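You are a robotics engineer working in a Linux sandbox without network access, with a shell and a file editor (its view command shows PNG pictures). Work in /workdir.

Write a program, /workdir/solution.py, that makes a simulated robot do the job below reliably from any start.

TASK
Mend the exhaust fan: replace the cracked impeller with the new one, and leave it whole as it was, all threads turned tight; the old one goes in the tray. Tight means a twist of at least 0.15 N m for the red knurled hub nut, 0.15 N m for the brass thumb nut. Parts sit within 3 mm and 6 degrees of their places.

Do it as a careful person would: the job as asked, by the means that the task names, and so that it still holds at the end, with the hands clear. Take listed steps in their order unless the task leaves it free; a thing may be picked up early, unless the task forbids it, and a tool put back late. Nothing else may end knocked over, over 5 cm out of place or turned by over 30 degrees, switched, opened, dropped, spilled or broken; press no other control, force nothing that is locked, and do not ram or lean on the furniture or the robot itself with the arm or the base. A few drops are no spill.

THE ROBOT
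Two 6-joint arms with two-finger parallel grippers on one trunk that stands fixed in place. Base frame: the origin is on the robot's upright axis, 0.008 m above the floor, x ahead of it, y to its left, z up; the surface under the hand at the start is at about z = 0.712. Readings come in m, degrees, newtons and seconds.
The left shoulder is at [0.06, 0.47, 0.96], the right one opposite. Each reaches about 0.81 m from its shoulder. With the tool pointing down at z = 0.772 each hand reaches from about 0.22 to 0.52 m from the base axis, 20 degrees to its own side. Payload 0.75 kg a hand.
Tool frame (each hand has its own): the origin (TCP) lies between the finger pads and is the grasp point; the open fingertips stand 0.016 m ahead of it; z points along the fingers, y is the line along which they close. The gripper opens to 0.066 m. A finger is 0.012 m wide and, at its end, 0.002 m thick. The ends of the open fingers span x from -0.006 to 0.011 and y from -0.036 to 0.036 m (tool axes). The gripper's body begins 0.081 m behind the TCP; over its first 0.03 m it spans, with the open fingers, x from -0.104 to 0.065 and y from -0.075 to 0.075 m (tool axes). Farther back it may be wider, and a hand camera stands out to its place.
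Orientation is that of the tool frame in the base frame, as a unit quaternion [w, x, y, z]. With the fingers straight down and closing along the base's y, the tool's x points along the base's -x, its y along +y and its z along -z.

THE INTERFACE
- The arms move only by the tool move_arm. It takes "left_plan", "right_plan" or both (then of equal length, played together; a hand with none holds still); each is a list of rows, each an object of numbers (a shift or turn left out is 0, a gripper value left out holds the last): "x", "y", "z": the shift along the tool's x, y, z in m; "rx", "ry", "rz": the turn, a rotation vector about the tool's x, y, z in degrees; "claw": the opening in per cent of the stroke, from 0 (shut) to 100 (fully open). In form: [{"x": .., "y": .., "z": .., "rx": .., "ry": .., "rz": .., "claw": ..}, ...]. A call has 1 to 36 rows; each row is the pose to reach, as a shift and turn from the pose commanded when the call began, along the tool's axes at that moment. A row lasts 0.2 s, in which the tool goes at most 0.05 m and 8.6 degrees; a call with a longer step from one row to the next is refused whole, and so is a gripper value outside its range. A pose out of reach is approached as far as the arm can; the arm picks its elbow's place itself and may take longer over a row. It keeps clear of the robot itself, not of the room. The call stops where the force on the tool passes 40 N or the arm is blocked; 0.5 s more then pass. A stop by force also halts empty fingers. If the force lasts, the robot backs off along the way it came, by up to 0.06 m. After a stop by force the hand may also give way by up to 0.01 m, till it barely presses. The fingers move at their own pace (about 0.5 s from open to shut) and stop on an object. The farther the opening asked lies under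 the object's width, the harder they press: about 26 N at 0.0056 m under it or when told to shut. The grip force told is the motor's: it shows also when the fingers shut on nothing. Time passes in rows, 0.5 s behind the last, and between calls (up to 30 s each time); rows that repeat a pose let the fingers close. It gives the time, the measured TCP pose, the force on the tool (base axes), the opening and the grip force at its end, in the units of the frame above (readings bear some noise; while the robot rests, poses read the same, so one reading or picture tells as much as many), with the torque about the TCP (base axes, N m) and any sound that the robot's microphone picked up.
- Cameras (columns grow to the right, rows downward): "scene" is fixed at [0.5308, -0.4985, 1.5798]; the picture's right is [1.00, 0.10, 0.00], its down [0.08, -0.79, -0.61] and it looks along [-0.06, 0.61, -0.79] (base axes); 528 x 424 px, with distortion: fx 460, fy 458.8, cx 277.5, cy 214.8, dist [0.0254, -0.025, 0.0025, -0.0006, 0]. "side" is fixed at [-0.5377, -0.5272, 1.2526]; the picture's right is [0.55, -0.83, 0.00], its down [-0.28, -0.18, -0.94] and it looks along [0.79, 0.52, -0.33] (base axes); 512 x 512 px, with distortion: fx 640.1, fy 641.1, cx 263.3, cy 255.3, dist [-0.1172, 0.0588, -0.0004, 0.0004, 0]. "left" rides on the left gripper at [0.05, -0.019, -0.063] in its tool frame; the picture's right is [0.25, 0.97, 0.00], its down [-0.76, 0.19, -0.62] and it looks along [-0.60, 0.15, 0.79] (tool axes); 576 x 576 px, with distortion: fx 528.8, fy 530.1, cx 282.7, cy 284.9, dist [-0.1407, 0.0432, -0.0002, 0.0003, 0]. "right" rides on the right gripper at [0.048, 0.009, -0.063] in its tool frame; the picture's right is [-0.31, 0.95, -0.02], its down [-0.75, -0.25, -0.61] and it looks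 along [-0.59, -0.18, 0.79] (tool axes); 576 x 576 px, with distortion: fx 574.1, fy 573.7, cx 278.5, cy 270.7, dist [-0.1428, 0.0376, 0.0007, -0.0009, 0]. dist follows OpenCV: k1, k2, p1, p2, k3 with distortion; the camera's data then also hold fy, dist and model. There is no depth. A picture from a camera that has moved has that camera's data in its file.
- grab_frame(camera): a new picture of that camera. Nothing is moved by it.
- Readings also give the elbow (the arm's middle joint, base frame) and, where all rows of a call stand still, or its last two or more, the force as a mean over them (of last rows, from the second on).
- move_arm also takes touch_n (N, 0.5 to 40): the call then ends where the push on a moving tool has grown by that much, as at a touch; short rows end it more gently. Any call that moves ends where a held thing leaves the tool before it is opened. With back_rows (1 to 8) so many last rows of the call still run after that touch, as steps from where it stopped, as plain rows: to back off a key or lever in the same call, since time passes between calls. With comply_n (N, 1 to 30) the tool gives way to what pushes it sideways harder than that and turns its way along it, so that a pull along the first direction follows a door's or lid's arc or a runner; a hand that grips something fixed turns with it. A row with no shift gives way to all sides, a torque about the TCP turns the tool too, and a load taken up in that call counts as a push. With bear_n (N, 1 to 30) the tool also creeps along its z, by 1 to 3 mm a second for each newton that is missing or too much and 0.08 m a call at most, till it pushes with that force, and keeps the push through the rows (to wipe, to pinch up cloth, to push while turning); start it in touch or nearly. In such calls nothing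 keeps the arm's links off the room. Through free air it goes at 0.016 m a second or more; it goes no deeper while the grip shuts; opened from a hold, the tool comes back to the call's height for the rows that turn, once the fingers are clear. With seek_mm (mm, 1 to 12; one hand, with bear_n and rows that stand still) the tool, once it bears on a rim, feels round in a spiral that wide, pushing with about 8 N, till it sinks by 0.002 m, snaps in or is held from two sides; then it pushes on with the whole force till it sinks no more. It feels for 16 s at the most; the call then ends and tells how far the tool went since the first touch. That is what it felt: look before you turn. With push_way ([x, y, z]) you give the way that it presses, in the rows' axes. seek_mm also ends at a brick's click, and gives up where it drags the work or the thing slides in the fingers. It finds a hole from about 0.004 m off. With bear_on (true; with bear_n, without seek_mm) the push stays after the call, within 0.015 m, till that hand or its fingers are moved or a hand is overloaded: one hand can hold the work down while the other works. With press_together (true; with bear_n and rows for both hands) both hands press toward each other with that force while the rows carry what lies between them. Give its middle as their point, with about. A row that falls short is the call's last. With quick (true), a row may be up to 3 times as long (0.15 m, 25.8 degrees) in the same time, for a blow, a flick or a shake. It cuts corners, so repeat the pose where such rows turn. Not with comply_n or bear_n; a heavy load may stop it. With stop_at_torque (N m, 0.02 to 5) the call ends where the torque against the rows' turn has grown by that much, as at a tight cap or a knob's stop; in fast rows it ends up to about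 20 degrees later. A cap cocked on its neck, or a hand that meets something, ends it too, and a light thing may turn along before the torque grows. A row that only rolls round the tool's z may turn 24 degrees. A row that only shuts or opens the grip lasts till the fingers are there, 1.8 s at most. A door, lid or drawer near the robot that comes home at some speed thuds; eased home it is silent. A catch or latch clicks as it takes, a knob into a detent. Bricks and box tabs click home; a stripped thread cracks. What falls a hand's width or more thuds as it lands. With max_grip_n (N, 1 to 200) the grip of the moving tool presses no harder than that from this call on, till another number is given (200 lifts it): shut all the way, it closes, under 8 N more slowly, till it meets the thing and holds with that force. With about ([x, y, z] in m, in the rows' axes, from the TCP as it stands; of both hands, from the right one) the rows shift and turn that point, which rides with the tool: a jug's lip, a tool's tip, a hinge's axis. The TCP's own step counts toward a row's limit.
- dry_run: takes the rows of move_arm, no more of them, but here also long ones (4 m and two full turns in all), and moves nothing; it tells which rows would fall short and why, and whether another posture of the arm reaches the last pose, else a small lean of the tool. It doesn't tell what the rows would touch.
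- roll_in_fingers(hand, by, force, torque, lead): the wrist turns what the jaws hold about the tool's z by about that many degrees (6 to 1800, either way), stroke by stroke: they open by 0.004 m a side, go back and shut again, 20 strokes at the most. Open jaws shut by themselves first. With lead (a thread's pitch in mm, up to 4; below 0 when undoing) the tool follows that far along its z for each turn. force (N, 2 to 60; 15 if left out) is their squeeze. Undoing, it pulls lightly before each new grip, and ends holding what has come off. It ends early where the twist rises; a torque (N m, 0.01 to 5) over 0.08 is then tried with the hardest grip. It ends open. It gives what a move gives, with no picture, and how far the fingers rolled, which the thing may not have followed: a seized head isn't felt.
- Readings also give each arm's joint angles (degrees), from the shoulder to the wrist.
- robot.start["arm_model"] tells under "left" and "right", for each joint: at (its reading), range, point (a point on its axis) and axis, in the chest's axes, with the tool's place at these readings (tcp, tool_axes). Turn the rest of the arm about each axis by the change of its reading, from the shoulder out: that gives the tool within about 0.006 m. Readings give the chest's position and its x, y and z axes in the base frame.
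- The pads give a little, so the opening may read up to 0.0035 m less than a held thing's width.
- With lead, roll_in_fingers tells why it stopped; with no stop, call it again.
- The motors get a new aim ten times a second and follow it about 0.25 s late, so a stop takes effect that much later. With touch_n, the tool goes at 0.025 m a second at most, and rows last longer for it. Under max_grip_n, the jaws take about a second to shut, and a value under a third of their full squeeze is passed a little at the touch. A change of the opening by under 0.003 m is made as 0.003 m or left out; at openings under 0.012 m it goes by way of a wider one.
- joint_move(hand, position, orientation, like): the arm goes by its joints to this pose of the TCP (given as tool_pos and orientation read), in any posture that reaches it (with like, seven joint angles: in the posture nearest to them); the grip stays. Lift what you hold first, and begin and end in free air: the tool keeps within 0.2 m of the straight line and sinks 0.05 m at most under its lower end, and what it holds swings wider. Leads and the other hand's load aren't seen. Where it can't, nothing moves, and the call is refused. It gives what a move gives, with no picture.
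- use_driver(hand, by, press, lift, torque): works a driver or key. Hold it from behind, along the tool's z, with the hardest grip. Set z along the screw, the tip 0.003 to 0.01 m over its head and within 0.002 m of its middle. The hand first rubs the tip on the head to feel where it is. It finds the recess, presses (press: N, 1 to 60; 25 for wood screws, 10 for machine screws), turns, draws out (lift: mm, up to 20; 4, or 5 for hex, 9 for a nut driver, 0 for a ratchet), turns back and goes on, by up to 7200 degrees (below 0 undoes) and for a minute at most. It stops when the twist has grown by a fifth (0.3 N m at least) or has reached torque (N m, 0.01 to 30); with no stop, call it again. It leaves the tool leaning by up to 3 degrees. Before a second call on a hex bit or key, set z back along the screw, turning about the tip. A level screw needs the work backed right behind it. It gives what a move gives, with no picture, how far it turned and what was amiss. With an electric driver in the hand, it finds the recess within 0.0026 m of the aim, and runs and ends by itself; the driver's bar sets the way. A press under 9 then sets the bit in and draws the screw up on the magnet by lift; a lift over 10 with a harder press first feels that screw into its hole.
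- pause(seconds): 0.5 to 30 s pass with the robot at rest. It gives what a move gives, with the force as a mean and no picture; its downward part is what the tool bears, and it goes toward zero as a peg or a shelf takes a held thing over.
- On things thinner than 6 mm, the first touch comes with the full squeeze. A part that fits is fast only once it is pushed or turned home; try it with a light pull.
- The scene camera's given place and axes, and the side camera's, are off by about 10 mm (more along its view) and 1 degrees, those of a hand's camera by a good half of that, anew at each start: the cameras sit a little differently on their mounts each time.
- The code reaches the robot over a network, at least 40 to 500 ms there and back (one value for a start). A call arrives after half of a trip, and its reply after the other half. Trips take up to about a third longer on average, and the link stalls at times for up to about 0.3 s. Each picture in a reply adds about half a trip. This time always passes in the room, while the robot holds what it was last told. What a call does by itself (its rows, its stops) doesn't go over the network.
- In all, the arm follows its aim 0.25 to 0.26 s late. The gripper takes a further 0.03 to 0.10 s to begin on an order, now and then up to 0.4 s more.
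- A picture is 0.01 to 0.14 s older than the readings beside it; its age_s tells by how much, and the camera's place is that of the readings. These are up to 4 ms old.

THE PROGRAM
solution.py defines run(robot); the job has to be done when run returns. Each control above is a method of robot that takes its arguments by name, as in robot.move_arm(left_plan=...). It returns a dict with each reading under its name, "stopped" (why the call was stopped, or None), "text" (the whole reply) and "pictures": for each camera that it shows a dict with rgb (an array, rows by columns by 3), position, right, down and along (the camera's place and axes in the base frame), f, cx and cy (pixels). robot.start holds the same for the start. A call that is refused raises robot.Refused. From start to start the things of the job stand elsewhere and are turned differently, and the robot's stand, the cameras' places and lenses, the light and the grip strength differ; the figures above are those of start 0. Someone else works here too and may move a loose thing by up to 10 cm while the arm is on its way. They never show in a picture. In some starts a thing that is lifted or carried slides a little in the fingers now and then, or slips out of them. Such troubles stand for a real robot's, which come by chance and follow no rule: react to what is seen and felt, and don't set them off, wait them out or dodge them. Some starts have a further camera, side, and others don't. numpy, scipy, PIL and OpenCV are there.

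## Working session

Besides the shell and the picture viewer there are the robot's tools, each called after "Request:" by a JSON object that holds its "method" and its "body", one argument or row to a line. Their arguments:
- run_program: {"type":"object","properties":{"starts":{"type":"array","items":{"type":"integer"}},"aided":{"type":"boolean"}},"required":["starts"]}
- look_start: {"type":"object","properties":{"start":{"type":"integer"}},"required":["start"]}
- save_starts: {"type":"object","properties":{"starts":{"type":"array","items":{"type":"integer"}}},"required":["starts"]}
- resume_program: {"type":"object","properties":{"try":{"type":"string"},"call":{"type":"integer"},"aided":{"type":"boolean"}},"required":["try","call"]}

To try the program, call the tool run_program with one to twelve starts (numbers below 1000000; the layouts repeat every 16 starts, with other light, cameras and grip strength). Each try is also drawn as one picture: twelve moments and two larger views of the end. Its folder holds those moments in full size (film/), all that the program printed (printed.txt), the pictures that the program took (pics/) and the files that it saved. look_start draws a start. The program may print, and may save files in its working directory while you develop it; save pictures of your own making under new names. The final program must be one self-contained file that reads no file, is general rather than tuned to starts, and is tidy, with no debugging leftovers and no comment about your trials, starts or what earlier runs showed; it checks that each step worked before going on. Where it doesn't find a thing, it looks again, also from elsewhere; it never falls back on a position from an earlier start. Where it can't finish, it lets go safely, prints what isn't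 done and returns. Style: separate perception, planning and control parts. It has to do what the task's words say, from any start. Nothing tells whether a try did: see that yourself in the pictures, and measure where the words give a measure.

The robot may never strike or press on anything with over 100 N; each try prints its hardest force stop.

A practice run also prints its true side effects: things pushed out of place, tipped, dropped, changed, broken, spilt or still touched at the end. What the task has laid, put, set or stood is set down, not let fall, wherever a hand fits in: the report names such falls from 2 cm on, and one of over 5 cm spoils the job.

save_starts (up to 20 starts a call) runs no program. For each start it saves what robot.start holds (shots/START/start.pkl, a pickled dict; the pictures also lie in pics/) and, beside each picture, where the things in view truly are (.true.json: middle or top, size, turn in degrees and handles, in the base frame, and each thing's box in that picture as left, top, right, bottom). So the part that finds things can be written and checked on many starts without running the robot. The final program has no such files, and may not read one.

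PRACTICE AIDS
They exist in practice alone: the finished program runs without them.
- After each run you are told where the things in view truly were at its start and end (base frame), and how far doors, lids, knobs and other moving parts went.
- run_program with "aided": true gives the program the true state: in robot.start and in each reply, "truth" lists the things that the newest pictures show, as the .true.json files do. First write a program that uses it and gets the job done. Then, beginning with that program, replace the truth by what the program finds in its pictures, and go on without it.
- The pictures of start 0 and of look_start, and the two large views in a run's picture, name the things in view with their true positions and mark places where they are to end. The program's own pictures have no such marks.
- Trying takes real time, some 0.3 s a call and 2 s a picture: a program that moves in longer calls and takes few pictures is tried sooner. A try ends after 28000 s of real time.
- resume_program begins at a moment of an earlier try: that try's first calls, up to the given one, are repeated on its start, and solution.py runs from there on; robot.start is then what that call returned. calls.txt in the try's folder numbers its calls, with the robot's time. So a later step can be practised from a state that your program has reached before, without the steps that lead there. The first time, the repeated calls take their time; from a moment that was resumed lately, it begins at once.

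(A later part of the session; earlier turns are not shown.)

```bash
cd /workdir; cat src/f_job.py
```

```text
# ======================================================================================
# The job: looking about
# ======================================================================================

TABLE_GUESS = 0.712
SCALE_GUESS = 0.96 * MM

# Places (x, y, heading in degrees) from which the left hand sees all that the arms reach.
SURVEY = [(0.42, 0.43, -15), (0.28, 0.45, 0), (0.33, 0.31, 45), (0.42, 0.22, 95),
          (0.52, 0.30, 80), (0.42, 0.32, 15), (0.40, 0.44, -90), (0.42, 0.27, -90),
          (0.36, 0.08, -115), (0.29, 0.06, -90), (0.27, 0.15, -45), (0.27, 0.2, 5)]


class Lost(Setback):
    """A thing has to be looked for anew."""

    def __init__(self, thing, trouble="is not where it was"):
        super().__init__(f"the {thing.name} {trouble}")
        self.thing = thing


class Askew(Setback):
    """A part is still in the fingers, but not as it should be."""

    def __init__(self, part):
        super().__init__(f"the {part.name} sits askew in the fingers")


class Lookout:
    """Moves the hand cameras about, one at a time, and keeps track of where the things are."""

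    def __init__(self, robot):
        self.left, self.right = self.arms = Arm(robot, "left"), Arm(robot, "right")
        self.arm = self.left
        self.bench = self.floor = None

    @property
    def level(self):
        """The height at which a hand and its load pass over the things of the job."""
        return self.bench.table + 0.16

    def room(self, *besides):
        return Room(self.floor, self.bench.obstacles(*besides))

    def rest(self):
        goal = pointing_down(self.arm.chain.shoulder * (1, 0.9, 1) + (0.28, 0, 0.07))
        self.arm.travel(goal, goal[2, 3], None if self.arm.load else STROKE)

    def use(self, arm):
        """Lets an arm work while the other one keeps out of the way."""
        if arm is not self.arm:
            self.rest()
            self.arm = arm

    # ---- the first look round

    def survey(self):
        """Finds the fan, calibrates the left arm on it, and finds the rest and the free table."""
        for arm in (self.right, self.left):
            self.arm = arm
            arm.anchor()
            self.rest()
        poses = [pointing_down((x, y, arm.pose[2, 3]), yaw * DEG) for x, y, yaw in SURVEY]
        self.find_fingers(poses)
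        shots = [self.shot_from(pose) for pose in poses]
        self.bench = bench = self.find_fan(shots)
        views = [arm.placed(*shot) for shot in shots]
        self.floor = Floor(views, bench.table)
        self.floor.add_under(bench.fan)
        for thing in (bench.new, bench.tray):
            fit = most_agreed([fit for view in views for fit in bench.scan(view, thing)[:1]])
            if fit is None:
                raise Setback(f"the {thing.name} is not in sight")
            thing.pose = fit.pose
            self.floor.add_under(thing)

    def shot_from(self, pose):
        self.arm.move(self.arm.chain.within_reach(pose), opening=STROKE)
        return self.arm.photograph(), self.arm.joints, self.arm.opening

    def find_fingers(self, poses):
        """Finds how the camera sits on the hand, against a ground that sets off the fingers."""
        arm, fits = self.arm, []
        for pose in poses:
            arm.move(arm.chain.within_reach(pose), opening=40 * MM)
            fits.append(find_mount(arm.photograph(), arm.mount, arm.opening))
            if fits[-1].share > 0.92:
                break
        if best_of(fits).share < 0.5:
            raise Setback("the camera does not show the fingers")
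        arm.mount = best_of(fits).pose

    def find_fan(self, shots):
        """Finds the fan and its size, and with these the errors of the arm's readings."""
        arm, mount, draft = self.arm, self.arm.mount, Bench(SCALE_GUESS)
        shape, sightings = draft.assembly(), []
        for first in sorted(shots, key=lambda shot: shot[0].camera[1, 2]):
            fit = best_of(search(arm.placed(*first), shape, upright((0.4, 0.1, TABLE_GUESS)), 0.4,
                                 np.pi, 4 * DEG, 20 * MM))
            if fit.share > 0.68 and fit.count > 250:
                break
        else:
            raise Setback("the fan is not in sight")
        bearing = arm.chain.bearing(fit.pose[:3, 3])
        fan = levelled(draft.fan.turned_like(fit.pose, bearing))
        rolled = [self.shot_from(pointing_down(fan[:3, 3] + 0.23 * UP, bearing + yaw * DEG))
                  for yaw in (-125, 0, 125)]
        for shot in [first] + rolled + [shot for shot in shots if shot is not first]:
            sighting = sight(arm.placed(*shot), shot[1], shape, fan, len(sightings) < 4)
            if sighting:
                sightings.append(sighting)
                arm.chain, arm.mount, size, fan, _ = calibrate(arm.nominal, mount, sightings, fan,
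                                                               known=False)
        if len(sightings) < 4:
            raise Setback("the fan is not seen well enough")
        bench = Bench(SCALE_GUESS * size)
        bench.note(bench.fan, fan)
        bench.table = fan[2, 3]
        return bench

    def calibrate_right_arm(self):
        self.use(self.right)
        arm, fan, sightings = self.arm, self.bench.fan.pose, []
        poses = [vantage(arm.chain, fan[:3, 3], height, swing * DEG)
                 for height, swing in ((0.3, -25), (0.3, 20), (0.22, 0))]
        self.find_fingers([vantage(arm.chain, thing.pose[:3, 3], 0.3)
                           for thing in (self.bench.tray, self.bench.new)] + poses)
        mount = arm.mount
        for pose in poses:
            shot = self.shot_from(pose)
            sighting = sight(arm.placed(*shot), arm.joints, self.bench.assembly(), fan, True)
            if sighting:
                sightings.append(sighting)
                arm.chain, arm.mount, *_ = calibrate(arm.nominal, mount, sightings, fan, known=True)
        self.use(self.left)
        if not sightings:
            raise Lost(self.bench.fan)

    # ---- keeping track

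    def see(self, thing, doubt, view=None, yaw_doubt=None, height_doubt=2.5 * MM):
        """Corrects the pose of a thing that should be within about `doubt` of where it was."""
        yaw_doubt = yaw_doubt or (doubt / 0.1 if thing.period_at(thing.pose) else 1e-4)
        level = tilt_of(thing.pose) < 6 * DEG and (
            thing.on_pin or thing.pose[2, 3] < self.bench.table + 25 * MM)
        covariance = spread(doubt, (0.5 if level else 2) * DEG, yaw_doubt, min(doubt, height_doubt))
        fit = locate(view or self.arm.look(), self.bench.shape_of(thing),
                     levelled(thing.pose) if level else thing.pose, covariance, 4)
        if fit.share < 0.52 or fit.count < 10:
            raise Lost(thing)
        self.bench.note(thing, fit.pose)

    def look_past_load(self):
        """A picture of the scene; it also shows how the load sits in the fingers."""
        arm, part, view = self.arm, self.arm.load, self.arm.look()
        if not arm.holding:
            raise Setback(f"the {part.name} has left the fingers")
        pose = arm.pose @ arm.hold
        for doubt, angle in ((1.5 * MM, 2 * DEG), (5 * MM, 10 * DEG)):
            covariance = spread(doubt, angle, angle if part.period_at(pose) else 1e-4)
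            fit = locate(view, part.shape, pose, covariance, 4)
            if fit.share > (0.55 if doubt < 2 * MM else 0.5):
                arm.hold = inverse(arm.pose) @ fit.pose
                return view.without(part.shape.hulls, fit.pose)
        raise Askew(part)

    def look_at(self, target, height, swing=0.0):
        """A view of a place, from no lower than what stands round it allows."""
        if self.arm.chain.stretch(target) > WRIST_REACH + 0.1:
            self.use(min(self.arms, key=lambda arm: arm.chain.stretch(target)))
        pose = vantage(self.arm.chain, target, height, swing)
        lift = max(self.room().overlaps(pose, STROKE).max() + 25 * MM, 0)
        self.arm.travel(shifted(pose, lift * UP), self.level, STROKE)
        return self.arm.look()

    def find(self, thing):
        """Looks for a thing round where it was last seen, and then all over the table."""
        bench, last = self.bench, np.r_[thing.pose[:2, 3], self.bench.table]
        if thing in bench.parts and self.finds_on_pin(thing):
            return
        aims = [(last, swing * DEG) for swing in (0, 70, -70)]
        for target, swing in aims + [(place, 0) for place in self.floor.samples(last)]:
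            fits = bench.scan(self.look_at(target, 0.22, swing), thing)
            fit = next((fit for fit in fits if self.floor.bears(fit.pose)), None)
            if fit and self.confirms(thing, fit.pose[:3, 3]):
                return
        raise Lost(thing)

    def confirms(self, thing, position):
        """Takes a closer look at a place, and notes the thing if it is there."""
        view = self.look_at(position, 0.07 + 1.4 * thing.shape.radius)
        fits = self.bench.scan(view, thing, position)
        if fits:
            self.bench.note(thing, thing.turned_like(fits[0].pose, yaw_of(thing.pose)))
        return bool(fits)

    def finds_on_pin(self, part):
        """Looks whether a part that was last near its pin sits on it, at any height."""
        bench = self.bench
        if distance(part.pose, bench.above_seat(part, 0)) > 25 * MM:
            part.on_pin = False
            return False
        view = self.look_at(bench.above_seat(part, 0)[:3, 3], 0.11)
        self.see(bench.fan, 4 * MM, view.without(part.shape.hulls, part.pose))
        turns = part in (bench.old, bench.new)
        covariance = spread(1.2 * MM, 2 * DEG, part.period / 5 if turns else 1e-4, part.travel / 10)
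        fit = best_of(locate(view, part.shape, bench.above_seat(part, rise), covariance, 4)
                      for rise in np.linspace(0, part.travel, 6))
        rise = bench.offset(part, fit.pose)[1]
        part.on_pin = fit.share > 0.6 and (part is not bench.guard or rise < 3 * MM)
        if part.on_pin:
            part.pose, part.rise = fit.pose, rise
            if turns:
                part.seat = upright(part.seat[:3, 3], yaw_of(fit.pose) - yaw_of(bench.fan.pose))
        return part.on_pin


# ======================================================================================
# The job: handling loose parts
# ======================================================================================

LIGHT_GRIP, CARRYING_GRIP, FULL_GRIP = 9, 20, 200


class Handler(Lookout):
    """Takes parts, carries them and sets them down."""

    def __init__(self, robot):
        super().__init__(robot)
        self.blocked = []

    def heading_for(self, arm, part, pose):
        """From where to hold a part so that, at its pin, the camera sees much of the fan."""
        bench, bearing = self.bench, arm.chain.bearing(pose[:3, 3])
        if part is bench.guard:
            return yaw_of(pose)
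        if part.period:
            x, y = arm.mount[:2, 3]
            return bearing + wrap(yaw_of(pose) + np.arctan2(y, x) - bearing, part.period)
        if not part.pitch or distance(pose, bench.above_seat(part, 0)) > 10 * MM:
            return bearing
        if part is bench.hub_nut:
            return bearing + 150 * DEG
        x, y = (bench.fan.pose - pose)[:2, 3]
        return bearing + np.clip(wrap(np.arctan2(y, x) - bearing), -150 * DEG, 150 * DEG)

    def choose_grip(self, part, arm, limit, place):
        """Heading and lean for an arm to take a part and bring it to a place, if any; or None."""
        first = self.heading_for(arm, part, part.pose)
        for _, *grip in cheapest(grips(arm.chain, self.room(part), part, first, limit, place)):
            self.use(arm)
            hand = grasp(part, part.pose, *grip)
            if not any(alike(hand, other) for other in self.blocked) and arm.reaches(hand):
                return grip
        return None

    def approach(self, part, heading, lean=0.0):
        """Brings the open fingers round a part, looking at it on the way."""
        arm = self.arm
        goal = grasp(part, part.pose, heading, lean) @ pose_of(-RUN_UP * UP)
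        arm.travel(goal, self.level, part.width + FINGER_PLAY)
        self.see(self.bench.fan if part.on_pin else part, 5 * MM)
        for back, doubt in ((28 * MM, 2.5 * MM), (0, 1.5 * MM)):
            goal, sag = grasp(part, part.pose, heading, lean), arm.sag.copy()
            arm.move(goal @ pose_of(-back * UP), stride=SLOW)
            if (inverse(arm.pose) @ goal)[2, 3] > back + 8 * MM:
                arm.sag = sag
                raise Stopped(f"something keeps the fingers off the {part.name}")
            self.see(part, doubt)

    def take(self, part, heading, lean=0.0):
        arm = self.arm
        arm.settle(grasp(part, part.pose, heading, lean))
        arm.grip(CARRYING_GRIP)
        arm.load, arm.hold = part, inverse(arm.pose) @ part.pose
        arm.hold[1, 3] = 0
        if not arm.holding:
            raise Setback(f"the fingers missed the {part.name}")

    def pick_up(self, part, heading, lean):
        try:
            self.approach(part, heading, lean)
        except Stopped:
            self.blocked.append(grasp(part, part.pose, heading, lean))
            raise
        self.take(part, heading, lean)
        self.arm.move(shifted(self.arm.pose, 14 * MM * UP), stride=SLOW)

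    def bring(self, goal):
        """Takes the load to a pose of the hand, no higher than what it passes demands."""
        arm, floor = self.arm, self.floor
        relief = floor.relief(self.bench.obstacles(arm.load), 22 * MM)
        points = np.r_[hand_points(), carry(arm.hold, arm.load.shape.corners)]
        way = [arm.chain.forward(joints)[0]
               for joints in [arm.joints] + arm.chain.straight_path(arm.joints, goal, 15 * MM)]
        level = max(hand[2, 3] - floor.headroom(relief, carry(hand, points)) for hand in way)
        arm.travel(goal, min(level + 16 * MM, self.level))

    def lower(self, hand):
        """Lowers the hand toward a pose until its load is borne; gives how far short it ends."""
        arm = self.arm
        stages = np.arange(8 * MM, (arm.pose - hand)[2, 3] - 8 * MM, 12 * MM)
        for height in np.r_[stages[::-1], -4 * MM, -8 * MM, -12 * MM]:
            arm.move(shifted(hand, height * UP), stride=CREEP, free=False)
            short = (arm.pose - hand)[2, 3]
            if short - height > (7 if height > 0 else 2.5) * MM:
                break
        return short

    def let_go(self):
        arm = self.arm
        arm.load.pose = arm.pose @ arm.hold
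        arm.press(0)
        arm.open(arm.load.width + FINGER_PLAY)
        arm.load = None

    def set_down(self, place):
        """Stands the load at a place, as upright as the wrist allows, and sees how it lies."""
        arm, part = self.arm, self.arm.load
        options = cheapest(landings(arm.chain, self.room(part), part, arm.hold, levelled(place)))
        pose = next((pose for _, pose in options if arm.reaches(arm.hand_for(pose))), None)
< truncated lines 322-384 >
...        return
            heading = self.heading_at_pin(guard)
            lean = least_lean(arm.chain, guard, (guard.pose, goal @ guard.seat), heading)
            self.approach(guard, heading, lean)
            arm.settle(grasp(guard, guard.pose, heading, lean))
            arm.grip(FULL_GRIP)
            start = upright(np.r_[fan.pose[:2, 3], goal[2, 3]], yaw_of(fan.pose))
            arm.move(shifted(goal @ inverse(start) @ arm.pose, 1.5 * MM * UP), stride=CREEP,
                     free=False)
            x, y, turned = *(arm.pose - guard.pose)[:2, 3], gap(start, goal)[5]
            self.bench.note(fan, nudged(fan.pose, np.r_[x, y, 0, 0, 0, turned / 2]))
            arm.open(guard.width + 20 * MM)
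            arm.move(arm.pose @ pose_of(-RUN_UP * UP), stride=SLOW)
            self.see(fan, 5 * MM, yaw_doubt=6 * DEG + abs(turned) / 5)
        raise Setback("the fan does not slide where it should")

    # ---- nuts

    @contextmanager
    def leaning_on(self, nut, force, depth):
        """Grips a nut and leans on it, so that the fan does not turn along with it."""
        self.arm.grip(force)
        self.arm.press(depth)
        yield
        self.arm.press(0)
        self.arm.open(nut.width + 12 * MM)

    def wind_back(self, nut, sense):
        """Rolls the open fingers round a nut to the start of a stroke, and sees how high it is."""
        arm, bench = self.arm, self.bench
        sunk = (grasp(nut, nut.pose, 0) - arm.pose)[2, 3]
        if sunk > 2 * MM:
            arm.move(shifted(arm.pose, sunk * UP), stride=SLOW)
        arm.roll_to(-sense * ROLL_LIMIT)
        self.see(nut, 1.5 * MM)
        x, y, nut.rise = (nut.pose - bench.above_seat(nut, 0))[:3, 3]
        bench.note(bench.fan, shifted(bench.fan.pose, (x, y, 0)))
        arm.settle(grasp(nut, nut.pose, yaw_of(arm.pose)), 1.2 * MM)
        return nut.rise

    def loosens(self, nut, push):
        """Gives a nut a first turn while leaning on it; tells whether it resists no more."""
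        arm = self.arm
        with self.leaning_on(nut, FULL_GRIP, push * arm.chain.give(arm.pose)):
            arm.roll(-25 * DEG)
            return arm.twist > -TIGHT

    def unscrew(self, nut):
        """Turns a nut off, stroke by stroke, until it climbs no more, and notes how far."""
        arm, rises = self.arm, [self.wind_back(nut, -1)]
        if not any(self.loosens(nut, push) for push in (19, 26)):
            raise Lost(self.bench.fan, f"turns along with the {nut.name}")
        while nut.climbs(rises):
            arm.grip(LIGHT_GRIP)
            arm.roll_to(-ROLL_LIMIT, nut.pitch)
            arm.open(nut.width + 12 * MM)
            rises.append(self.wind_back(nut, -1))
        seated = rises[0] if rises[0] < 1.5 * MM else 0
        nut.thread = max(np.mean(rises[-2:]) - seated, nut.thread)
        if nut.thread < 2.5 * nut.pitch:
            raise Setback(f"the {nut.name} does not come loose")
        nut.engaged = 0.0

    def draws_in(self, nut):
        """Turns a held nut on, as far as the wrist goes; tells whether the thread drew it down."""
        arm = self.arm
        arm.press(FIRM_PRESS)
        start, height, nut.on_pin = arm.joints[5], arm.pose[2, 3], True
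        arm.roll_to(ROLL_LIMIT, nut.pitch)
        if height - arm.pose[2, 3] > 0.55 * nut.pitch:
            nut.engaged = nut.pitch * (start - arm.joints[5]) / (2 * np.pi)
        else:
            arm.roll_to(-start, nut.pitch)
            nut.on_pin = False
        return nut.on_pin

    def runs_down(self, nut):
        """Turns a nut on lightly to about half a turn short of its seat; tells whether it ran."""
        rises = [self.wind_back(nut, +1)]
        while (left := nut.free_run) > 0.25 * nut.pitch:
            stroke = min(2 * np.pi * left / nut.pitch, 2 * ROLL_LIMIT)
            with self.leaning_on(nut, LIGHT_GRIP, LIGHT_PRESS):
                self.arm.roll_to(stroke - ROLL_LIMIT, nut.pitch)
            rises.append(self.wind_back(nut, +1))
            nut.engaged += rises[-2] - rises[-1]
            stuck = len(rises) > 2 and rises[-3] - nut.rise < 0.6 * nut.pitch
            if stuck or left < nut.pitch:
                break
        return min(rises) < 3.5 * MM

    def tightens(self, nut):
        """Turns a nut home in small steps; tells whether the wrist felt it get tight."""
        arm = self.arm
        for _ in range(5):
            twists = np.zeros(2)
            with self.leaning_on(nut, FULL_GRIP, FIRM_PRESS):
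                while (np.sort(twists)[-2] < 1.85 * TIGHT and sum(twists > TIGHT) < 10
                       and arm.joints[5] > 4 * DEG - ROLL_LIMIT):
                    arm.roll((3 if twists[-1] > 0.8 * TIGHT else 10) * DEG, nut.pitch)
                    twists = np.r_[twists, arm.twist]
            if (twist := np.sort(twists)[-2]) > 1.6 * TIGHT:
                print(f"The {nut.name} is tightened with {twist:.2f} N m.")
                return True
            self.wind_back(nut, +1)
        return False

    # ---- off the pins and onto them

    def offset_from_seat(self, doubt, height_doubt=0.3 * MM, yaw_doubt=0.25 * DEG):
        """How far the load is beside its pin and above its seat, both seen in one picture."""
        arm, bench = self.arm, self.bench
        self.see(bench.fan, doubt, self.look_past_load(), yaw_doubt, height_doubt)
        return bench.offset(arm.load, arm.pose @ arm.hold)

    def unscrewing(self, hand):
        """The hand's pose, turned back a little if it holds a nut, lest the thread catch."""
        return hand @ upright((0, 0, 0), -12 * DEG * bool(self.arm.load.pitch))

    def pull_off(self, part):
        """Undoes a part and draws it off its pin, making sure that the fan stays down."""
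        arm, heading = self.arm, self.heading_at_pin(part)
        bearing = arm.chain.bearing(part.pose[:3, 3])
        if part.screwed_on:
            self.approach(part, bearing)
            self.unscrew(part)
            self.take(part, yaw_of(arm.pose))
            arm.roll_to(wrap(bearing - heading))
        else:
            self.approach(part, heading)
            self.take(part, yaw_of(arm.pose))
            part.engaged = part.travel
        start, lift = arm.pose, 14 * MM
        goal = self.unscrewing(start)
        part.on_pin = False
        while part.rise < part.travel + 3 * MM:
            goal, rise = shifted(goal, lift * UP), part.rise
            arm.move(goal, stride=CREEP, free=False)
            with suppress(Lost):
                rise = self.offset_from_seat(2.5 * MM, 2.5 * MM, 1.5 * DEG)[1]
            if rise < part.rise + 4 * MM:
                arm.move(shifted(start, -2 * MM * UP), stride=CREEP, free=False)
                part.on_pin, part.engaged = True, part.travel
                raise Lost(part, "does not come off its pin")
            part.rise, lift = rise, part.travel - rise + 12 * MM

    def over_pin(self, rise):
        """The hand's pose with its load at a height above the seat."""
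        arm, part = self.arm, self.arm.load
        pose = self.bench.above_seat(part, rise)
        yaw = yaw_of(pose) + self.heading_at_pin(part) - yaw_of(arm.hand_for(pose))
        return arm.hand_for(part.turned_like(pose, yaw))

    def thread_on(self, part):
        """Lines up the held part with its pin, feels for it, and lets the part go on it."""
        arm = self.arm
        self.bring(self.over_pin(part.travel + 20 * MM))
        self.offset_from_seat(4 * MM, 1.2 * MM, 1 * DEG)
        for attempt in range(8):
            arm.move(self.unscrewing(self.over_pin(part.travel + 9 * MM)), stride=SLOW,
                     free=not attempt)
            self.offset_from_seat(2 * MM)
            if part.pitch and not arm.runs_true:
                raise Askew(part)
            aside = np.r_[0.4 * MM * around(2.4 * attempt), 0, 0, 0.15 * DEG * (-1) ** attempt]
            if self.enters(part, nudged(self.over_pin(part.travel), np.sqrt(attempt) * aside)):
                part.on_pin = True
                self.let_go()
                return
            arm.press(-3 * MM)
        raise Setback(f"the {part.name} does not go on its pin")

    def enters(self, part, on_top):
        """Sets the load on the top of its pin and on down; tells whether it went."""
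        arm = self.arm
        arm.touch_down(on_top, 3 * MM, abs(part.holes).max())
        part.engaged = 0.0
        play = min(part.travel - part.thread, 5 * MM)
        if play > 2 * MM:
            arm.move(shifted(on_top, -play * UP), stride=CREEP, free=False)
        beside, part.rise = self.offset_from_seat(1.5 * MM)
        sunk = part.travel - part.rise > 1.5 * MM + beside
        if part.pitch:
            return beside < 1.6 * MM and self.draws_in(part) or sunk
        if not sunk or self.lower(self.over_pin(0)) > 12 * MM:
            return False
        part.rise = 0.0
        return len(part.holes) == 1 or self.offset_from_seat(1.5 * MM)[1] < part.travel / 2

    def sits_home(self, part):
        arm, bench = self.arm, self.bench
        above = shifted(arm.pose, 40 * MM * UP)
        arm.move(above, pointing_down(above[:3, 3], self.heading_at_pin(part)), stride=SLOW)
        view = arm.look()
        self.see(part, 2.5 * MM, view)
        pose = part.pose
        with suppress(Lost):
            self.see(bench.fan, 2.5 * MM, view.without(part.shape.hulls, pose), 2 * DEG, 1.2 * MM)
        rise = (pose - bench.above_seat(part, 0))[2, 3]
        part.rise = 0.0 if rise < (3.3 if part.pitch else 2.5) * MM else rise
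        return not part.rise

    def remove(self, part):
        """Takes a part off the fan and parks it on the table."""
        self.use(self.left)
        bench = self.bench
        if part is bench.old and part.on_pin:
            self.find(part)
        if part.on_pin:
            places = plan_parking(self.floor, self.arm.chain, bench, bench.fan.pose)
            place = places[part] if places else self.place_for(part, self.arm)
            self.pull_off(part)
            self.set_down(place)
        elif distance(part.pose, bench.fan.pose) < 60 * MM + part.shape.radius:
            place = self.place_for(part, self.left)
            self.carry_over(part, self.make_ready(part, self.left, np.inf, place), place)

    def fit(self, part):
        """Puts a part on its pin and makes sure that it sits home, and tight if it is a nut."""
        if part.on_pin:
            self.use(self.left)
            self.approach(part, self.heading_at_pin(part))
            part.engaged = part.thread - self.bench.offset(part, part.pose)[1]
        else:
            self.pick_up(part, *self.make_ready(part, self.left, (2 if part.pitch else 20) * DEG))
            self.thread_on(part)
        fast = not part.pitch or self.runs_down(part) and self.tightens(part)
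        if not (self.sits_home(part) and fast):
            self.pull_off(part)
            raise Setback(f"the {part.name} does not go home")


# ======================================================================================
# The job: its steps
# ======================================================================================

TRIES = 8

# Besides setbacks, a picture or a pose on which the arithmetic fails is worth another try.
TROUBLES = (Setback, ValueError, IndexError, cv2.error)


class Job(Fitter):
    """The steps of the repair, and what to do when one of them goes wrong."""

    def __init__(self, robot):
        super().__init__(robot)
        self.home = None
        self.missing = []

    def steps(self):
        yield "find the things", self.survey
        bench = self.bench
        yield "get the right hand's bearings", self.calibrate_right_arm
        yield "bring the fan within reach", self.draw_near
        for part in bench.fasteners + [bench.old]:
            yield f"take off the {part.name}", partial(self.remove, part)
            if part is bench.guard:
                yield "see how the blades stand", self.note_blades
        yield "fit the new impeller", partial(self.fit, bench.new)
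        yield "lay the cracked impeller in the tray", self.discard_old
        for part in reversed(bench.fasteners):
            yield f"fit the {part.name}", partial(self.fit, part)
        yield "slide the fan back", partial(self.slide_fan, self.home, 20 * MM)

    def draw_near(self):
        if self.home is None:
            self.home = self.bench.fan.pose
        self.slide_fan(workplace(self.left.chain, self.bench), 6 * MM)

    def note_blades(self):
        """Notes how the old impeller is turned; the new one will be fitted alike."""
        self.find(self.bench.old)
        self.bench.new.seat = self.bench.old.seat

    def discard_old(self):
        bench, old, tray = self.bench, self.bench.old, self.bench.tray
        if not bench.in_tray(old.pose) or tilt_of(old.pose) > 6 * DEG:
            arm = self.left if gets_to(self.left.chain, old, tray.pose, 21 * DEG) else self.right
            self.carry_over(old, self.make_ready(old, arm, LEAN_LIMIT, tray.pose), tray.pose)
        self.find(tray)
        if not bench.in_tray(old.pose):
            raise Lost(old)

    def attempt(self, step):
        """Does a step; after a setback it sorts things out and starts the step again."""
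        for earlier in range(TRIES):
            try:
                if earlier:
                    self.withdraw()
                while self.missing:
                    self.find(self.missing[-1])
                    self.missing.pop()
                step()
                return True
            except TROUBLES as trouble:
                print(f"Setback: {trouble}.")
                if isinstance(trouble, Lost):
                    self.miss(trouble.thing)
        self.missing.clear()
        return False

    def miss(self, thing):
        if thing not in self.missing:
            self.missing.append(thing)

    def withdraw(self):
        """Frees the hand and lifts it; a load is left on its pin or set down on the table."""
        arm, part = self.arm, self.arm.load
        if part and not arm.holding:
            self.miss(part)
        if part and (part.on_pin or not arm.holding):
            self.let_go()
        if not arm.load:
            arm.open(max(arm.opening, 44 * MM))
        if self.bench:
            arm.travel(shifted(arm.pose, max(self.level - arm.pose[2, 3], 0) * UP), self.level)
        arm.anchor()
        if arm.load:
            self.set_down(self.place_for(part, arm))

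    def finish(self):
        """Takes the hands away, with nothing in them."""
        for _ in range(TRIES):
            with suppress(*TROUBLES):
                self.withdraw()
                self.rest()
                return


def run(robot):
    job = Job(robot)
    steps = job.steps()
    for name, step in steps:
        if not job.attempt(step):
            later = [name for name, _ in steps] if job.bench else ["the whole repair"]
            print("Not done:", "; ".join([name] + later))
            break
    else:
        print("The fan is mended.")
    job.finish()
```

```bash
cd /workdir; sed -n 225,529p src/c_perception.py
```

```text
    """Finds the shape anywhere within 2.5 standard deviations of the expected pose."""
    ranges = 2.5 * np.sqrt(np.diag(covariance))[[0, 1, 2, 5]]
    starts = foremost(candidates(view, shape, expected, ranges, slack), 4)
    return best_of(refine(view, shape, expected, covariance, start) for start in starts)


def search(view, shape, centre, radius, period, tilt, height):
    """Fits of a shape that lies like the pose `centre`, within `radius` of it, turned any way.

    `tilt` and `height` are the standard deviations of the level that it lies on.
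    """
    size = min(0.4 * (view.camera - centre)[2, 3], 2 * radius)
    corners = grid((size / 2, size / 2, 0), [size / 2] * 3)
    ranges = (size / 2, size / 2, 2 * height, period / 2)
    covariance = spread(30 * MM, tilt, 10 * DEG if period else 1e-4, height)
    tiles = [shifted(centre, shift) for shift in grid((radius, radius, 0), [size] * 3)]
    for tile in tiles:
        if view.shows(view.project(tile[:3, 3] + corners)).sum() > 1:
            scored = candidates(view, shape, tile, ranges, 5, 1 + shape.count // 180)
            for start in foremost(scored, 3 if len(tiles) > 1 else 12):
                expected = shifted(start, (centre - start)[2, 3] * UP)
                yield refine(view, shape, expected, covariance, start, (14, 12) + REACHES)


def spun(view, shape, pose, period):
    """The fit of a shape whose pose is known but for the turn about its own axis."""
    covariance = spread(4 * MM, 5 * DEG, 5 * DEG)
    return best_of(refine(view, shape, pose @ upright((0, 0, 0), angle), covariance)
                   for angle in ladder(period / 2, 5 * DEG))


def disc(radius):
    return cv2.getStructuringElement(cv2.MORPH_ELLIPSE, (2 * round(radius) + 1,) * 2)


def patches(view, tint, radius, height):
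    """Where on a level a patch of that radius has most of a tint beyond its surroundings."""
    steps = ladder(1.6 * (view.camera[2, 3] - height), radius / 5)
    points = np.stack(np.meshgrid(*view.camera[:2, 3:] + steps, height), -1)[:, :, 0]
    pixels = np.float32(view.project(points))
    tone = cv2.remap(view.tone(tint), pixels, None, cv2.INTER_LINEAR,
                     borderMode=cv2.BORDER_REPLICATE)
    excess = cv2.morphologyEx(cv2.blur(tone, (3, 3)), cv2.MORPH_TOPHAT, disc(10))
    excess = cv2.GaussianBlur(excess * view.shows(pixels), (0, 0), 2.5)
    peaks = (excess == cv2.dilate(excess, disc(7))) & (excess > 0.28)
    return foremost(zip(excess[peaks], points[peaks]), 4)


def stands_out(view, tint, points):
    """Whether the outline of a convex set of points has more of a tint within it than round it."""
    pixels, rays = view.project(points), around(np.arange(24) * np.pi / 12)[:, :2]
    middle = (pixels.min(0) + pixels.max(0)) / 2
    radii = (((pixels - middle) @ rays.T).max(0) / np.maximum(rays @ rays.T, 1e-3)).min(1)
    rings = np.array([0.5, 0.6, 0.7, 0.8, 1.3, 1.45, 1.6])[:, None, None] * radii[:, None] * rays
    tones = cv2.blur(view.tone(tint), (3, 3))[view.index(middle + rings)]
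    return np.percentile(tones[:4].mean(0) - tones[4:].mean(0), 25) > 0.18


def find_mount(view, mount, opening):
    """Corrects where a hand camera sits by where it sees the fingers."""
    view = copy(view)
    view.camera = mount
    fit = locate(view, fingers_shape(opening), np.eye(4), spread(7 * MM, 0.5 * DEG, 0.5 * DEG))
    return fit._replace(pose=inverse(fit.pose) @ mount)


Sighting = namedtuple("Sighting", "joints camera fit")
Calibration = namedtuple("Calibration", "chain mount size landmark misfit")


def wobble(point, pivot, shift, angle):
    """The covariance of a pose at `point` that is seen from an unsure pose at `pivot`."""
    arm = lever(point[:3, 3] - pivot[:3, 3])
    return arm @ spread(shift, angle, angle) @ arm.T


def sight(view, joints, shape, pose, rough):
    """A sighting of a landmark whose pose is known well or roughly, if the view shows it."""
    if view.shows(view.outline(shape, pose)[1]).sum() < 150:
        return None
    doubt = (8 * MM, 2.5 * DEG) if rough else (5 * MM, 1 * DEG)
    fit = locate(view, shape, pose, wobble(pose, view.camera, *doubt), 5)
    fit = refine(view, shape, fit.pose, spread(20 * MM, 5 * DEG, 5 * DEG))
    return Sighting(joints, view.camera, fit) if fit.share > 0.65 and fit.count > 120 else None


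def calibrate(chain, mount, sightings, landmark, known):
    """Corrects an arm and its camera so that all sightings of an upright landmark agree.

    Unless the landmark is known, its pose and its size are found too.
    """
    freedom = 1e-3 if known else 1
    deviations = np.r_[np.array([1.5, 1.5, 1.5, 3, 2, 3, 0.5, 0.5, 0.5]) * DEG, [6 * MM] * 3,
                       freedom * np.array([0.05, 0.05, 0.05, 0, 0, 10 * DEG, 0.04])]
    whiteners = [np.linalg.inv(np.linalg.cholesky(
        4 * fit.covariance + wobble(fit.pose, camera, 0.6 * MM, 0.15 * DEG)))
        for _, camera, fit in sightings]

    def explain(numbers):
        offsets, twist, shift, step, growth = np.split(numbers * deviations, [6, 9, 12, 18])
        size, place = 1 + growth[0], nudged(landmark, step)
        arm = chain.corrected(offsets, shift)
        pivot = 0.5 * FINGER_TIP * UP
        seat = pose_of(pivot, turn(twist)) @ shifted(mount, -pivot)
        misfit = []
        for (joints, camera, fit), whitener in zip(sightings, whiteners):
            local = inverse(camera) @ fit.pose
            local[:3, 3] *= size
            misfit.append(whitener @ gap(place, arm.forward(joints)[0] @ seat @ local))
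        return Calibration(arm, seat, size, place, np.concatenate(misfit))

    return explain(least_squares(lambda numbers: np.r_[explain(numbers).misfit, numbers],
                                 np.zeros(len(deviations)), loss="soft_l1", f_scale=3).x)


def bare_table(views, points):
    """Which points of a level grid lie on a bare surface: there the views show the same pattern."""
    window = (21, 21)
    patterns = []
    for view in views:
        pixels = np.float32(view.project(points))
        tone = cv2.remap(np.log(cv2.blur(view.rgb, (3, 3)).sum(2) + 30), pixels, None,
                         cv2.INTER_LINEAR)
        detail = cv2.GaussianBlur(tone, (0, 0), 1) - cv2.GaussianBlur(tone, (0, 0), 3)
        detail /= np.sqrt(cv2.GaussianBlur(detail * detail, (0, 0), 3)) + 1e-3
        patterns.append(detail * view.shows(pixels))
    likeness = np.zeros(points.shape[:2])
    for first, second in combinations(patterns, 2):
        energy = np.maximum(cv2.blur(first * first, window), cv2.blur(second * second, window))
        for shift in product(range(-2, 3), repeat=2):
            common = cv2.blur(first * np.roll(second, shift, (0, 1)), window)
            likeness = np.maximum(likeness, common / (energy + 0.05))
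    return likeness > 0.55


class Thing:
    """Something with a shape, a last known pose, and the turn after which it looks the same."""

    def __init__(self, name, shape, period=0.0):
        self.name, self.shape, self.period = name, shape, period
        self.pose = self.tint = self.core = None
        self.on_pin = False

    def turned_like(self, pose, yaw):
        """Of the poses that look like the given one, that with its yaw nearest to `yaw`."""
        angle = wrap(yaw - yaw_of(pose))
        if self.period:
            angle -= wrap(angle, self.period)
        return pose @ upright((0, 0, 0), angle)

    def period_at(self, pose):
        """The turn about the vertical after which it looks the same in that pose; 0 for any."""
        return 2 * np.pi if on_edge(pose) else self.period


class Part(Thing):
    """A part of the fan. It sits on a pin (the shaft or the studs) that ends at `pin` height.

    It is gripped where it is `width` wide, with the fingertips `tips` above its foot. After a
    fall it may lie at one of the `tilts` (degrees). Small parts are spotted by their `tint`,
    large ones that lie tilted by their round `core`.
    """

    def __init__(self, name, shape, scale, seat, pin, width, tips, period=0.0, pitch=0.0,
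                 tilts=(0,), tint=None, core=None):
        super().__init__(name, shape.placed(scale=scale), period)
        self.seat = upright(scale * np.array(seat, float))
        self.travel = scale * (pin - seat[2])
        self.width, self.tips, self.pitch = scale * width, scale * tips, scale * pitch
        self.tilts, self.tint = np.array(tilts) * DEG, tint
        self.core = core and core.placed(scale=scale)
        self.holes = np.zeros((1, 3))
        self.on_pin = True
        self.rise = self.thread = 0.0
        self.engaged = self.travel

    @property
    def screwed_on(self):
        return 0 < 0.3 * self.pitch < self.engaged

    def climbs(self, rises):
        """Whether a nut that had these heights, stroke by stroke, may still be on its thread."""
        span = 2 if rises[-1] > max(self.thread - MM, 3.2 * self.pitch) else 4
        return len(rises) <= span or rises[-1] - rises[-1 - span] > 0.9 * self.pitch

    @property
    def free_run(self):
        """How far a nut can surely run down its thread before it meets its seat."""
        return max(self.thread - self.engaged - 0.6 * MM, self.rise - 2.5 * MM)


class Bench:
    """What is known about the fan, its parts and the tray."""

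    def __init__(self, scale):
        self.scale = scale
        self.fan = Thing("fan", housing_shape().placed(scale=scale), np.pi)
        self.tray = Thing("tray", tray_shape().placed(scale=MM), np.pi / 2)
        self.near_nut, self.far_nut = (
            Part(name, thumb_nut_shape(), scale, (x, 0, 65), STUD_TOP, 26, 7.3, pitch=1,
                 tilts=(0, 45, 90, 180), tint=BRASS)
            for name, x in (("near thumb nut", -POST_OFFSET), ("far thumb nut", POST_OFFSET)))
        self.guard = Part("guard", guard_shape(), scale, (0, 0, 61), STUD_TOP, 32, 40, np.pi,
                          tilts=(0, 25, 44), core=dome_shape())
        self.guard.holes = scale * np.array([(-POST_OFFSET, 0, 0), (POST_OFFSET, 0, 0)])
        self.hub_nut = Part("hub nut", hub_nut_shape(), scale, (0, 0, 72), SHAFT_TOP, 26.6, 2.5,
                            pitch=1.25, tilts=(0, 90, 180), tint=RED)
        self.collar = Part("collar", collar_shape(), scale, (0, 0, 62), SHAFT_TOP, 21, 2.2,
                           tilts=(0, 90), tint=BRASS)
        self.old, self.new = (
            Part(name, impeller_shape(), scale, (0, 0, HUB_SEAT), SHAFT_TOP, 34, 18.5, 72 * DEG,
                 tilts=(0, 25, 44), core=hub_shape())
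            for name in ("cracked impeller", "new impeller"))
        self.new.on_pin = False
        self.fasteners = [self.near_nut, self.far_nut, self.guard, self.hub_nut, self.collar]
        self.parts = self.fasteners + [self.old, self.new]
        self.table = None

    def note(self, thing, pose):
        thing.pose = pose
        for part in self.parts:
            if part.on_pin and thing is self.fan:
                part.pose = self.above_seat(part, part.rise)

    def above_seat(self, part, rise):
        return self.fan.pose @ shifted(part.seat, rise * UP)

    def offset(self, part, pose):
        """How far at most a part's holes are beside their pins, and above their seats."""
        seat = self.above_seat(part, 0)
        gaps = carry(inverse(seat) @ part.turned_like(pose, yaw_of(seat)), part.holes) - part.holes
        return np.linalg.norm(gaps[:, :2], axis=1).max(), gaps[:, 2].max()

    def assembly(self):
        """The fan's shape with the parts that are on it, less the blades, which may turn."""
        shape = housing_shape() + stud_shape().placed((POST_OFFSET, 0, 0)).repeated(2)
        parts = [self.near_nut, self.far_nut, self.guard]
        if not self.guard.on_pin:
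            covered = self.old.on_pin or self.new.on_pin
            shape += rim_shape() + shaft_shape()
            shape += hub_shape().placed(HUB_SEAT * UP) if covered else motor_shape()
            parts = self.fasteners
        return sum((part.shape.placed(part.seat[:3, 3] + part.rise * UP)
                    for part in parts if part.on_pin), shape.placed(scale=self.scale))

    def shape_of(self, thing):
        return self.assembly() if thing is self.fan else thing.shape

    def standing(self, *besides):
        """The things whose places on the table are known."""
        things = [self.fan, self.tray] + [part for part in self.parts if not part.on_pin]
        return [thing for thing in things if thing.pose is not None and thing not in besides]

    def obstacles(self, *besides):
        return [(self.shape_of(thing), thing.pose) for thing in self.standing(*besides)]

    def in_tray(self, pose):
        return abs(carry(inverse(self.tray.pose), pose[:3, 3])[:2]).max() < 30 * MM

    def rests(self, thing, view):
        """How a thing may lie: its tilt and height over the table, and the doubts of both."""
        if thing is self.tray:
            return [(0, 0, 1 * DEG, 0.04 * (view.camera[2, 3] - self.table))]
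        if thing is self.fan or thing.pose is None:
            return [(0, 0, 1 * DEG, 3 * MM)]
        if thing.period:
            return ([(tilt, 3 * MM, 10 * DEG, 7 * MM) for tilt in thing.tilts]
                    + [(0, lift, 10 * DEG, 7 * MM) for lift in (35 * MM, 65 * MM)])
        return [(tilt, 0, 2 * DEG, 3 * MM) for tilt in thing.tilts]

    def scan(self, view, thing, near=None):
        """Good fits of a thing, best first: anywhere in the view, or close to a position."""
        others = self.standing(thing, self.tray)
        if thing in self.parts and thing.pose is not None:
            others = [part for part in self.parts if part is not thing]
        for other in others:
            view = view.without(self.shape_of(other).hulls, other.pose)
        eye, radius = view.camera[:3, 3], thing.shape.radius
        if thing.tint:
            return [fit for spot in patches(view, thing.tint, radius, self.table + 9 * MM)
                    if near is None or np.linalg.norm((spot - near)[:2]) < 40 * MM
                    for fit in self.fits_round(view, thing, spot, 1.3 * radius)[:1]]
        area = (eye, 1.6 * (eye[2] - self.table)) if near is None else (near, 50 * MM)
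        return self.fits_round(view, thing, *area)

    def fits_round(self, view, thing, centre, radius):
        fits = []
        for tilt, lift, *doubts in self.rests(thing, view):
            pose = thing.shape.laid(np.r_[centre[:2], self.table + lift], turn((tilt, 0, 0)))
            area = pose, radius, thing.period_at(pose), *doubts
            if tilt and thing.core:
                cores = sorted(search(view, thing.core, *area), key=quality)
                fits += [spun(view, thing.shape, fit.pose, thing.period) for fit in cores[-4:]]
            else:
                fits += search(view, self.shape_of(thing), *area)
        fits = [fit for fit in fits if fit.share > (0.65 if fit.count > 140 else 0.7)
                and fit.count > 0.3 * thing.shape.count]
        if thing.tint:
            fits = [fit for fit in fits
                    if stands_out(view, thing.tint, carry(fit.pose, thing.shape.corners))]
        if thing is self.tray:
            fits = [fit._replace(pose=view.onto_level(fit.pose, self.table)) for fit in fits]
        return sorted(fits, key=quality, reverse=True)
```

```bash
cd /workdir; sed -n 316,392p src/f_job.py; cat dev/t42.py; cat dev/s.sh dev/l.sh dev/c.sh
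```

```text
    def set_down(self, place):
        """Stands the load at a place, as upright as the wrist allows, and sees how it lies."""
        arm, part = self.arm, self.arm.load
        options = cheapest(landings(arm.chain, self.room(part), part, arm.hold, levelled(place)))
        pose = next((pose for _, pose in options if arm.reaches(arm.hand_for(pose))), None)
        if pose is None:
            raise Setback(f"there is no way to set the {part.name} down")
        self.bring(shifted(arm.hand_for(pose), 12 * MM * UP))
        with suppress(Askew):
            self.look_past_load()
        self.lower(arm.hand_for(pose))
        self.let_go()
        arm.move(arm.pose @ pose_of(-35 * MM * UP), stride=SLOW)
        if tilt_of(pose) < 5 * DEG:
            self.see(part, 3 * MM)
        elif not self.confirms(part, place[:3, 3]):
            raise Lost(part)

    def place_for(self, part, *arms):
        place = open_place(self.floor, self.bench, part, {arm.chain for arm in arms})
        if place is None:
            raise Setback(f"there is no room for the {part.name}")
        return place

    def carry_over(self, part, grip, place):
        """Moves a part to a place on the table or in the tray."""
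        if self.bench.in_tray(place):
            arm = self.arm
            self.find(self.bench.tray)
            self.use(arm)
            place = shifted(self.bench.tray.pose, TRAY_FLOOR * MM * UP)
        self.pick_up(part, *grip)
        self.set_down(place)

    def make_ready(self, part, arm, limit, goal=None):
        """Rights a part or passes it on until the arm can take it within a limit of slant."""
        for _ in range(6):
            if grip := self.choose_grip(part, arm, limit, goal):
                return grip
            for helper in sorted(self.arms, key=lambda helper: helper is not arm):
                place = self.place_for(part, helper, arm)
                if grip := self.choose_grip(part, helper, np.inf, place):
                    self.carry_over(part, grip, place)
                    break
        raise Lost(part, "cannot be taken as it lies")


# ======================================================================================
# The job: working on the fan
# ======================================================================================

LIGHT_PRESS, FIRM_PRESS = 2 * MM, 4.5 * MM
TIGHT = 0.15


class Fitter(Handler):
    """Takes parts off the fan and puts them on, with the left hand."""

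    def heading_at_pin(self, part):
        return self.heading_for(self.arm, part, self.bench.above_seat(part, 0))

    def slide_fan(self, goal, tolerance):
        """Slides the whole fan over the table by the guard's knob."""
        self.use(self.left)
        arm, fan, guard = self.arm, self.bench.fan, self.bench.guard
        for _ in range(3):
            if distance(fan.pose, goal) < tolerance and abs(gap(fan.pose, goal)[5]) < 20 * DEG:
                return
            heading = self.heading_at_pin(guard)
            lean = least_lean(arm.chain, guard, (guard.pose, goal @ guard.seat), heading)
            self.approach(guard, heading, lean)
            arm.settle(grasp(guard, guard.pose, heading, lean))
            arm.grip(FULL_GRIP)
            start = upright(np.r_[fan.pose[:2, 3], goal[2, 3]], yaw_of(fan.pose))
            arm.move(shifted(goal @ inverse(start) @ arm.pose, 1.5 * MM * UP), stride=CREEP,
                     free=False)
"""scan in one picture: run:n:partindex"""
from tools import *
ims=[]
for a in sys.argv[1:]:
    run,n,k=a.split(':');r=[r for r in records(run) if r['n']==int(n)][0];b,_,_=bench_of(r);t=(b.parts+[b.fan,b.tray])[int(k)];v=view_of(r);t0=time.time()
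    fs=b.scan(v,t);x=true_of(r,t);print(n,'true',x and (x['centre'],x['yaw'],x['tilt'],x['foot_top_z']),round(time.time()-t0))
    im=picture(v)
    for f in fs[:4]: print('  ',mm(f.pose[:3,3]),round(tilt_of(f.pose)/DEG),'%.2f/%d'%f[2:]);draw(v,b.shape_of(t),f.pose,im)
    ims.append(im)
sheet(ims,min(len(ims),2),608,'a.png')
#!/bin/bash
/workdir/dev/st.sh $1 | sed -E 's/ over table.*beside\././; s/INJECTED/INJ/g; s/stopped in row [0-9]* \((left|right) hand\): //g; s/; the commanded pose is no[a-z ]*//g' | tr -d '\n' | sed 's/## /\n/g; s/ *\[[0-9]* slide the fan back\] @[0-9]* FINISHED/ OK/g'; echo
#!/bin/bash
/workdir/dev/log.sh $1 $2 $3 | grep -vE " settle${4:+|$4}" | sed -E 's/\[[-0-9. ]*\] ([01]\.[0-9]*\/)/\1/; s/(moved \[[^]]*\]) \[[^]]*\]/\1/' | cut -c1-160
#!/bin/bash
/workdir/dev/log.sh $1 $2 $3 calls.log 300 | grep -v picture | sed -E "s/np.float64//g; s/move_ . t[0-9/]* //; s/'//g; s/[()]//g"
```

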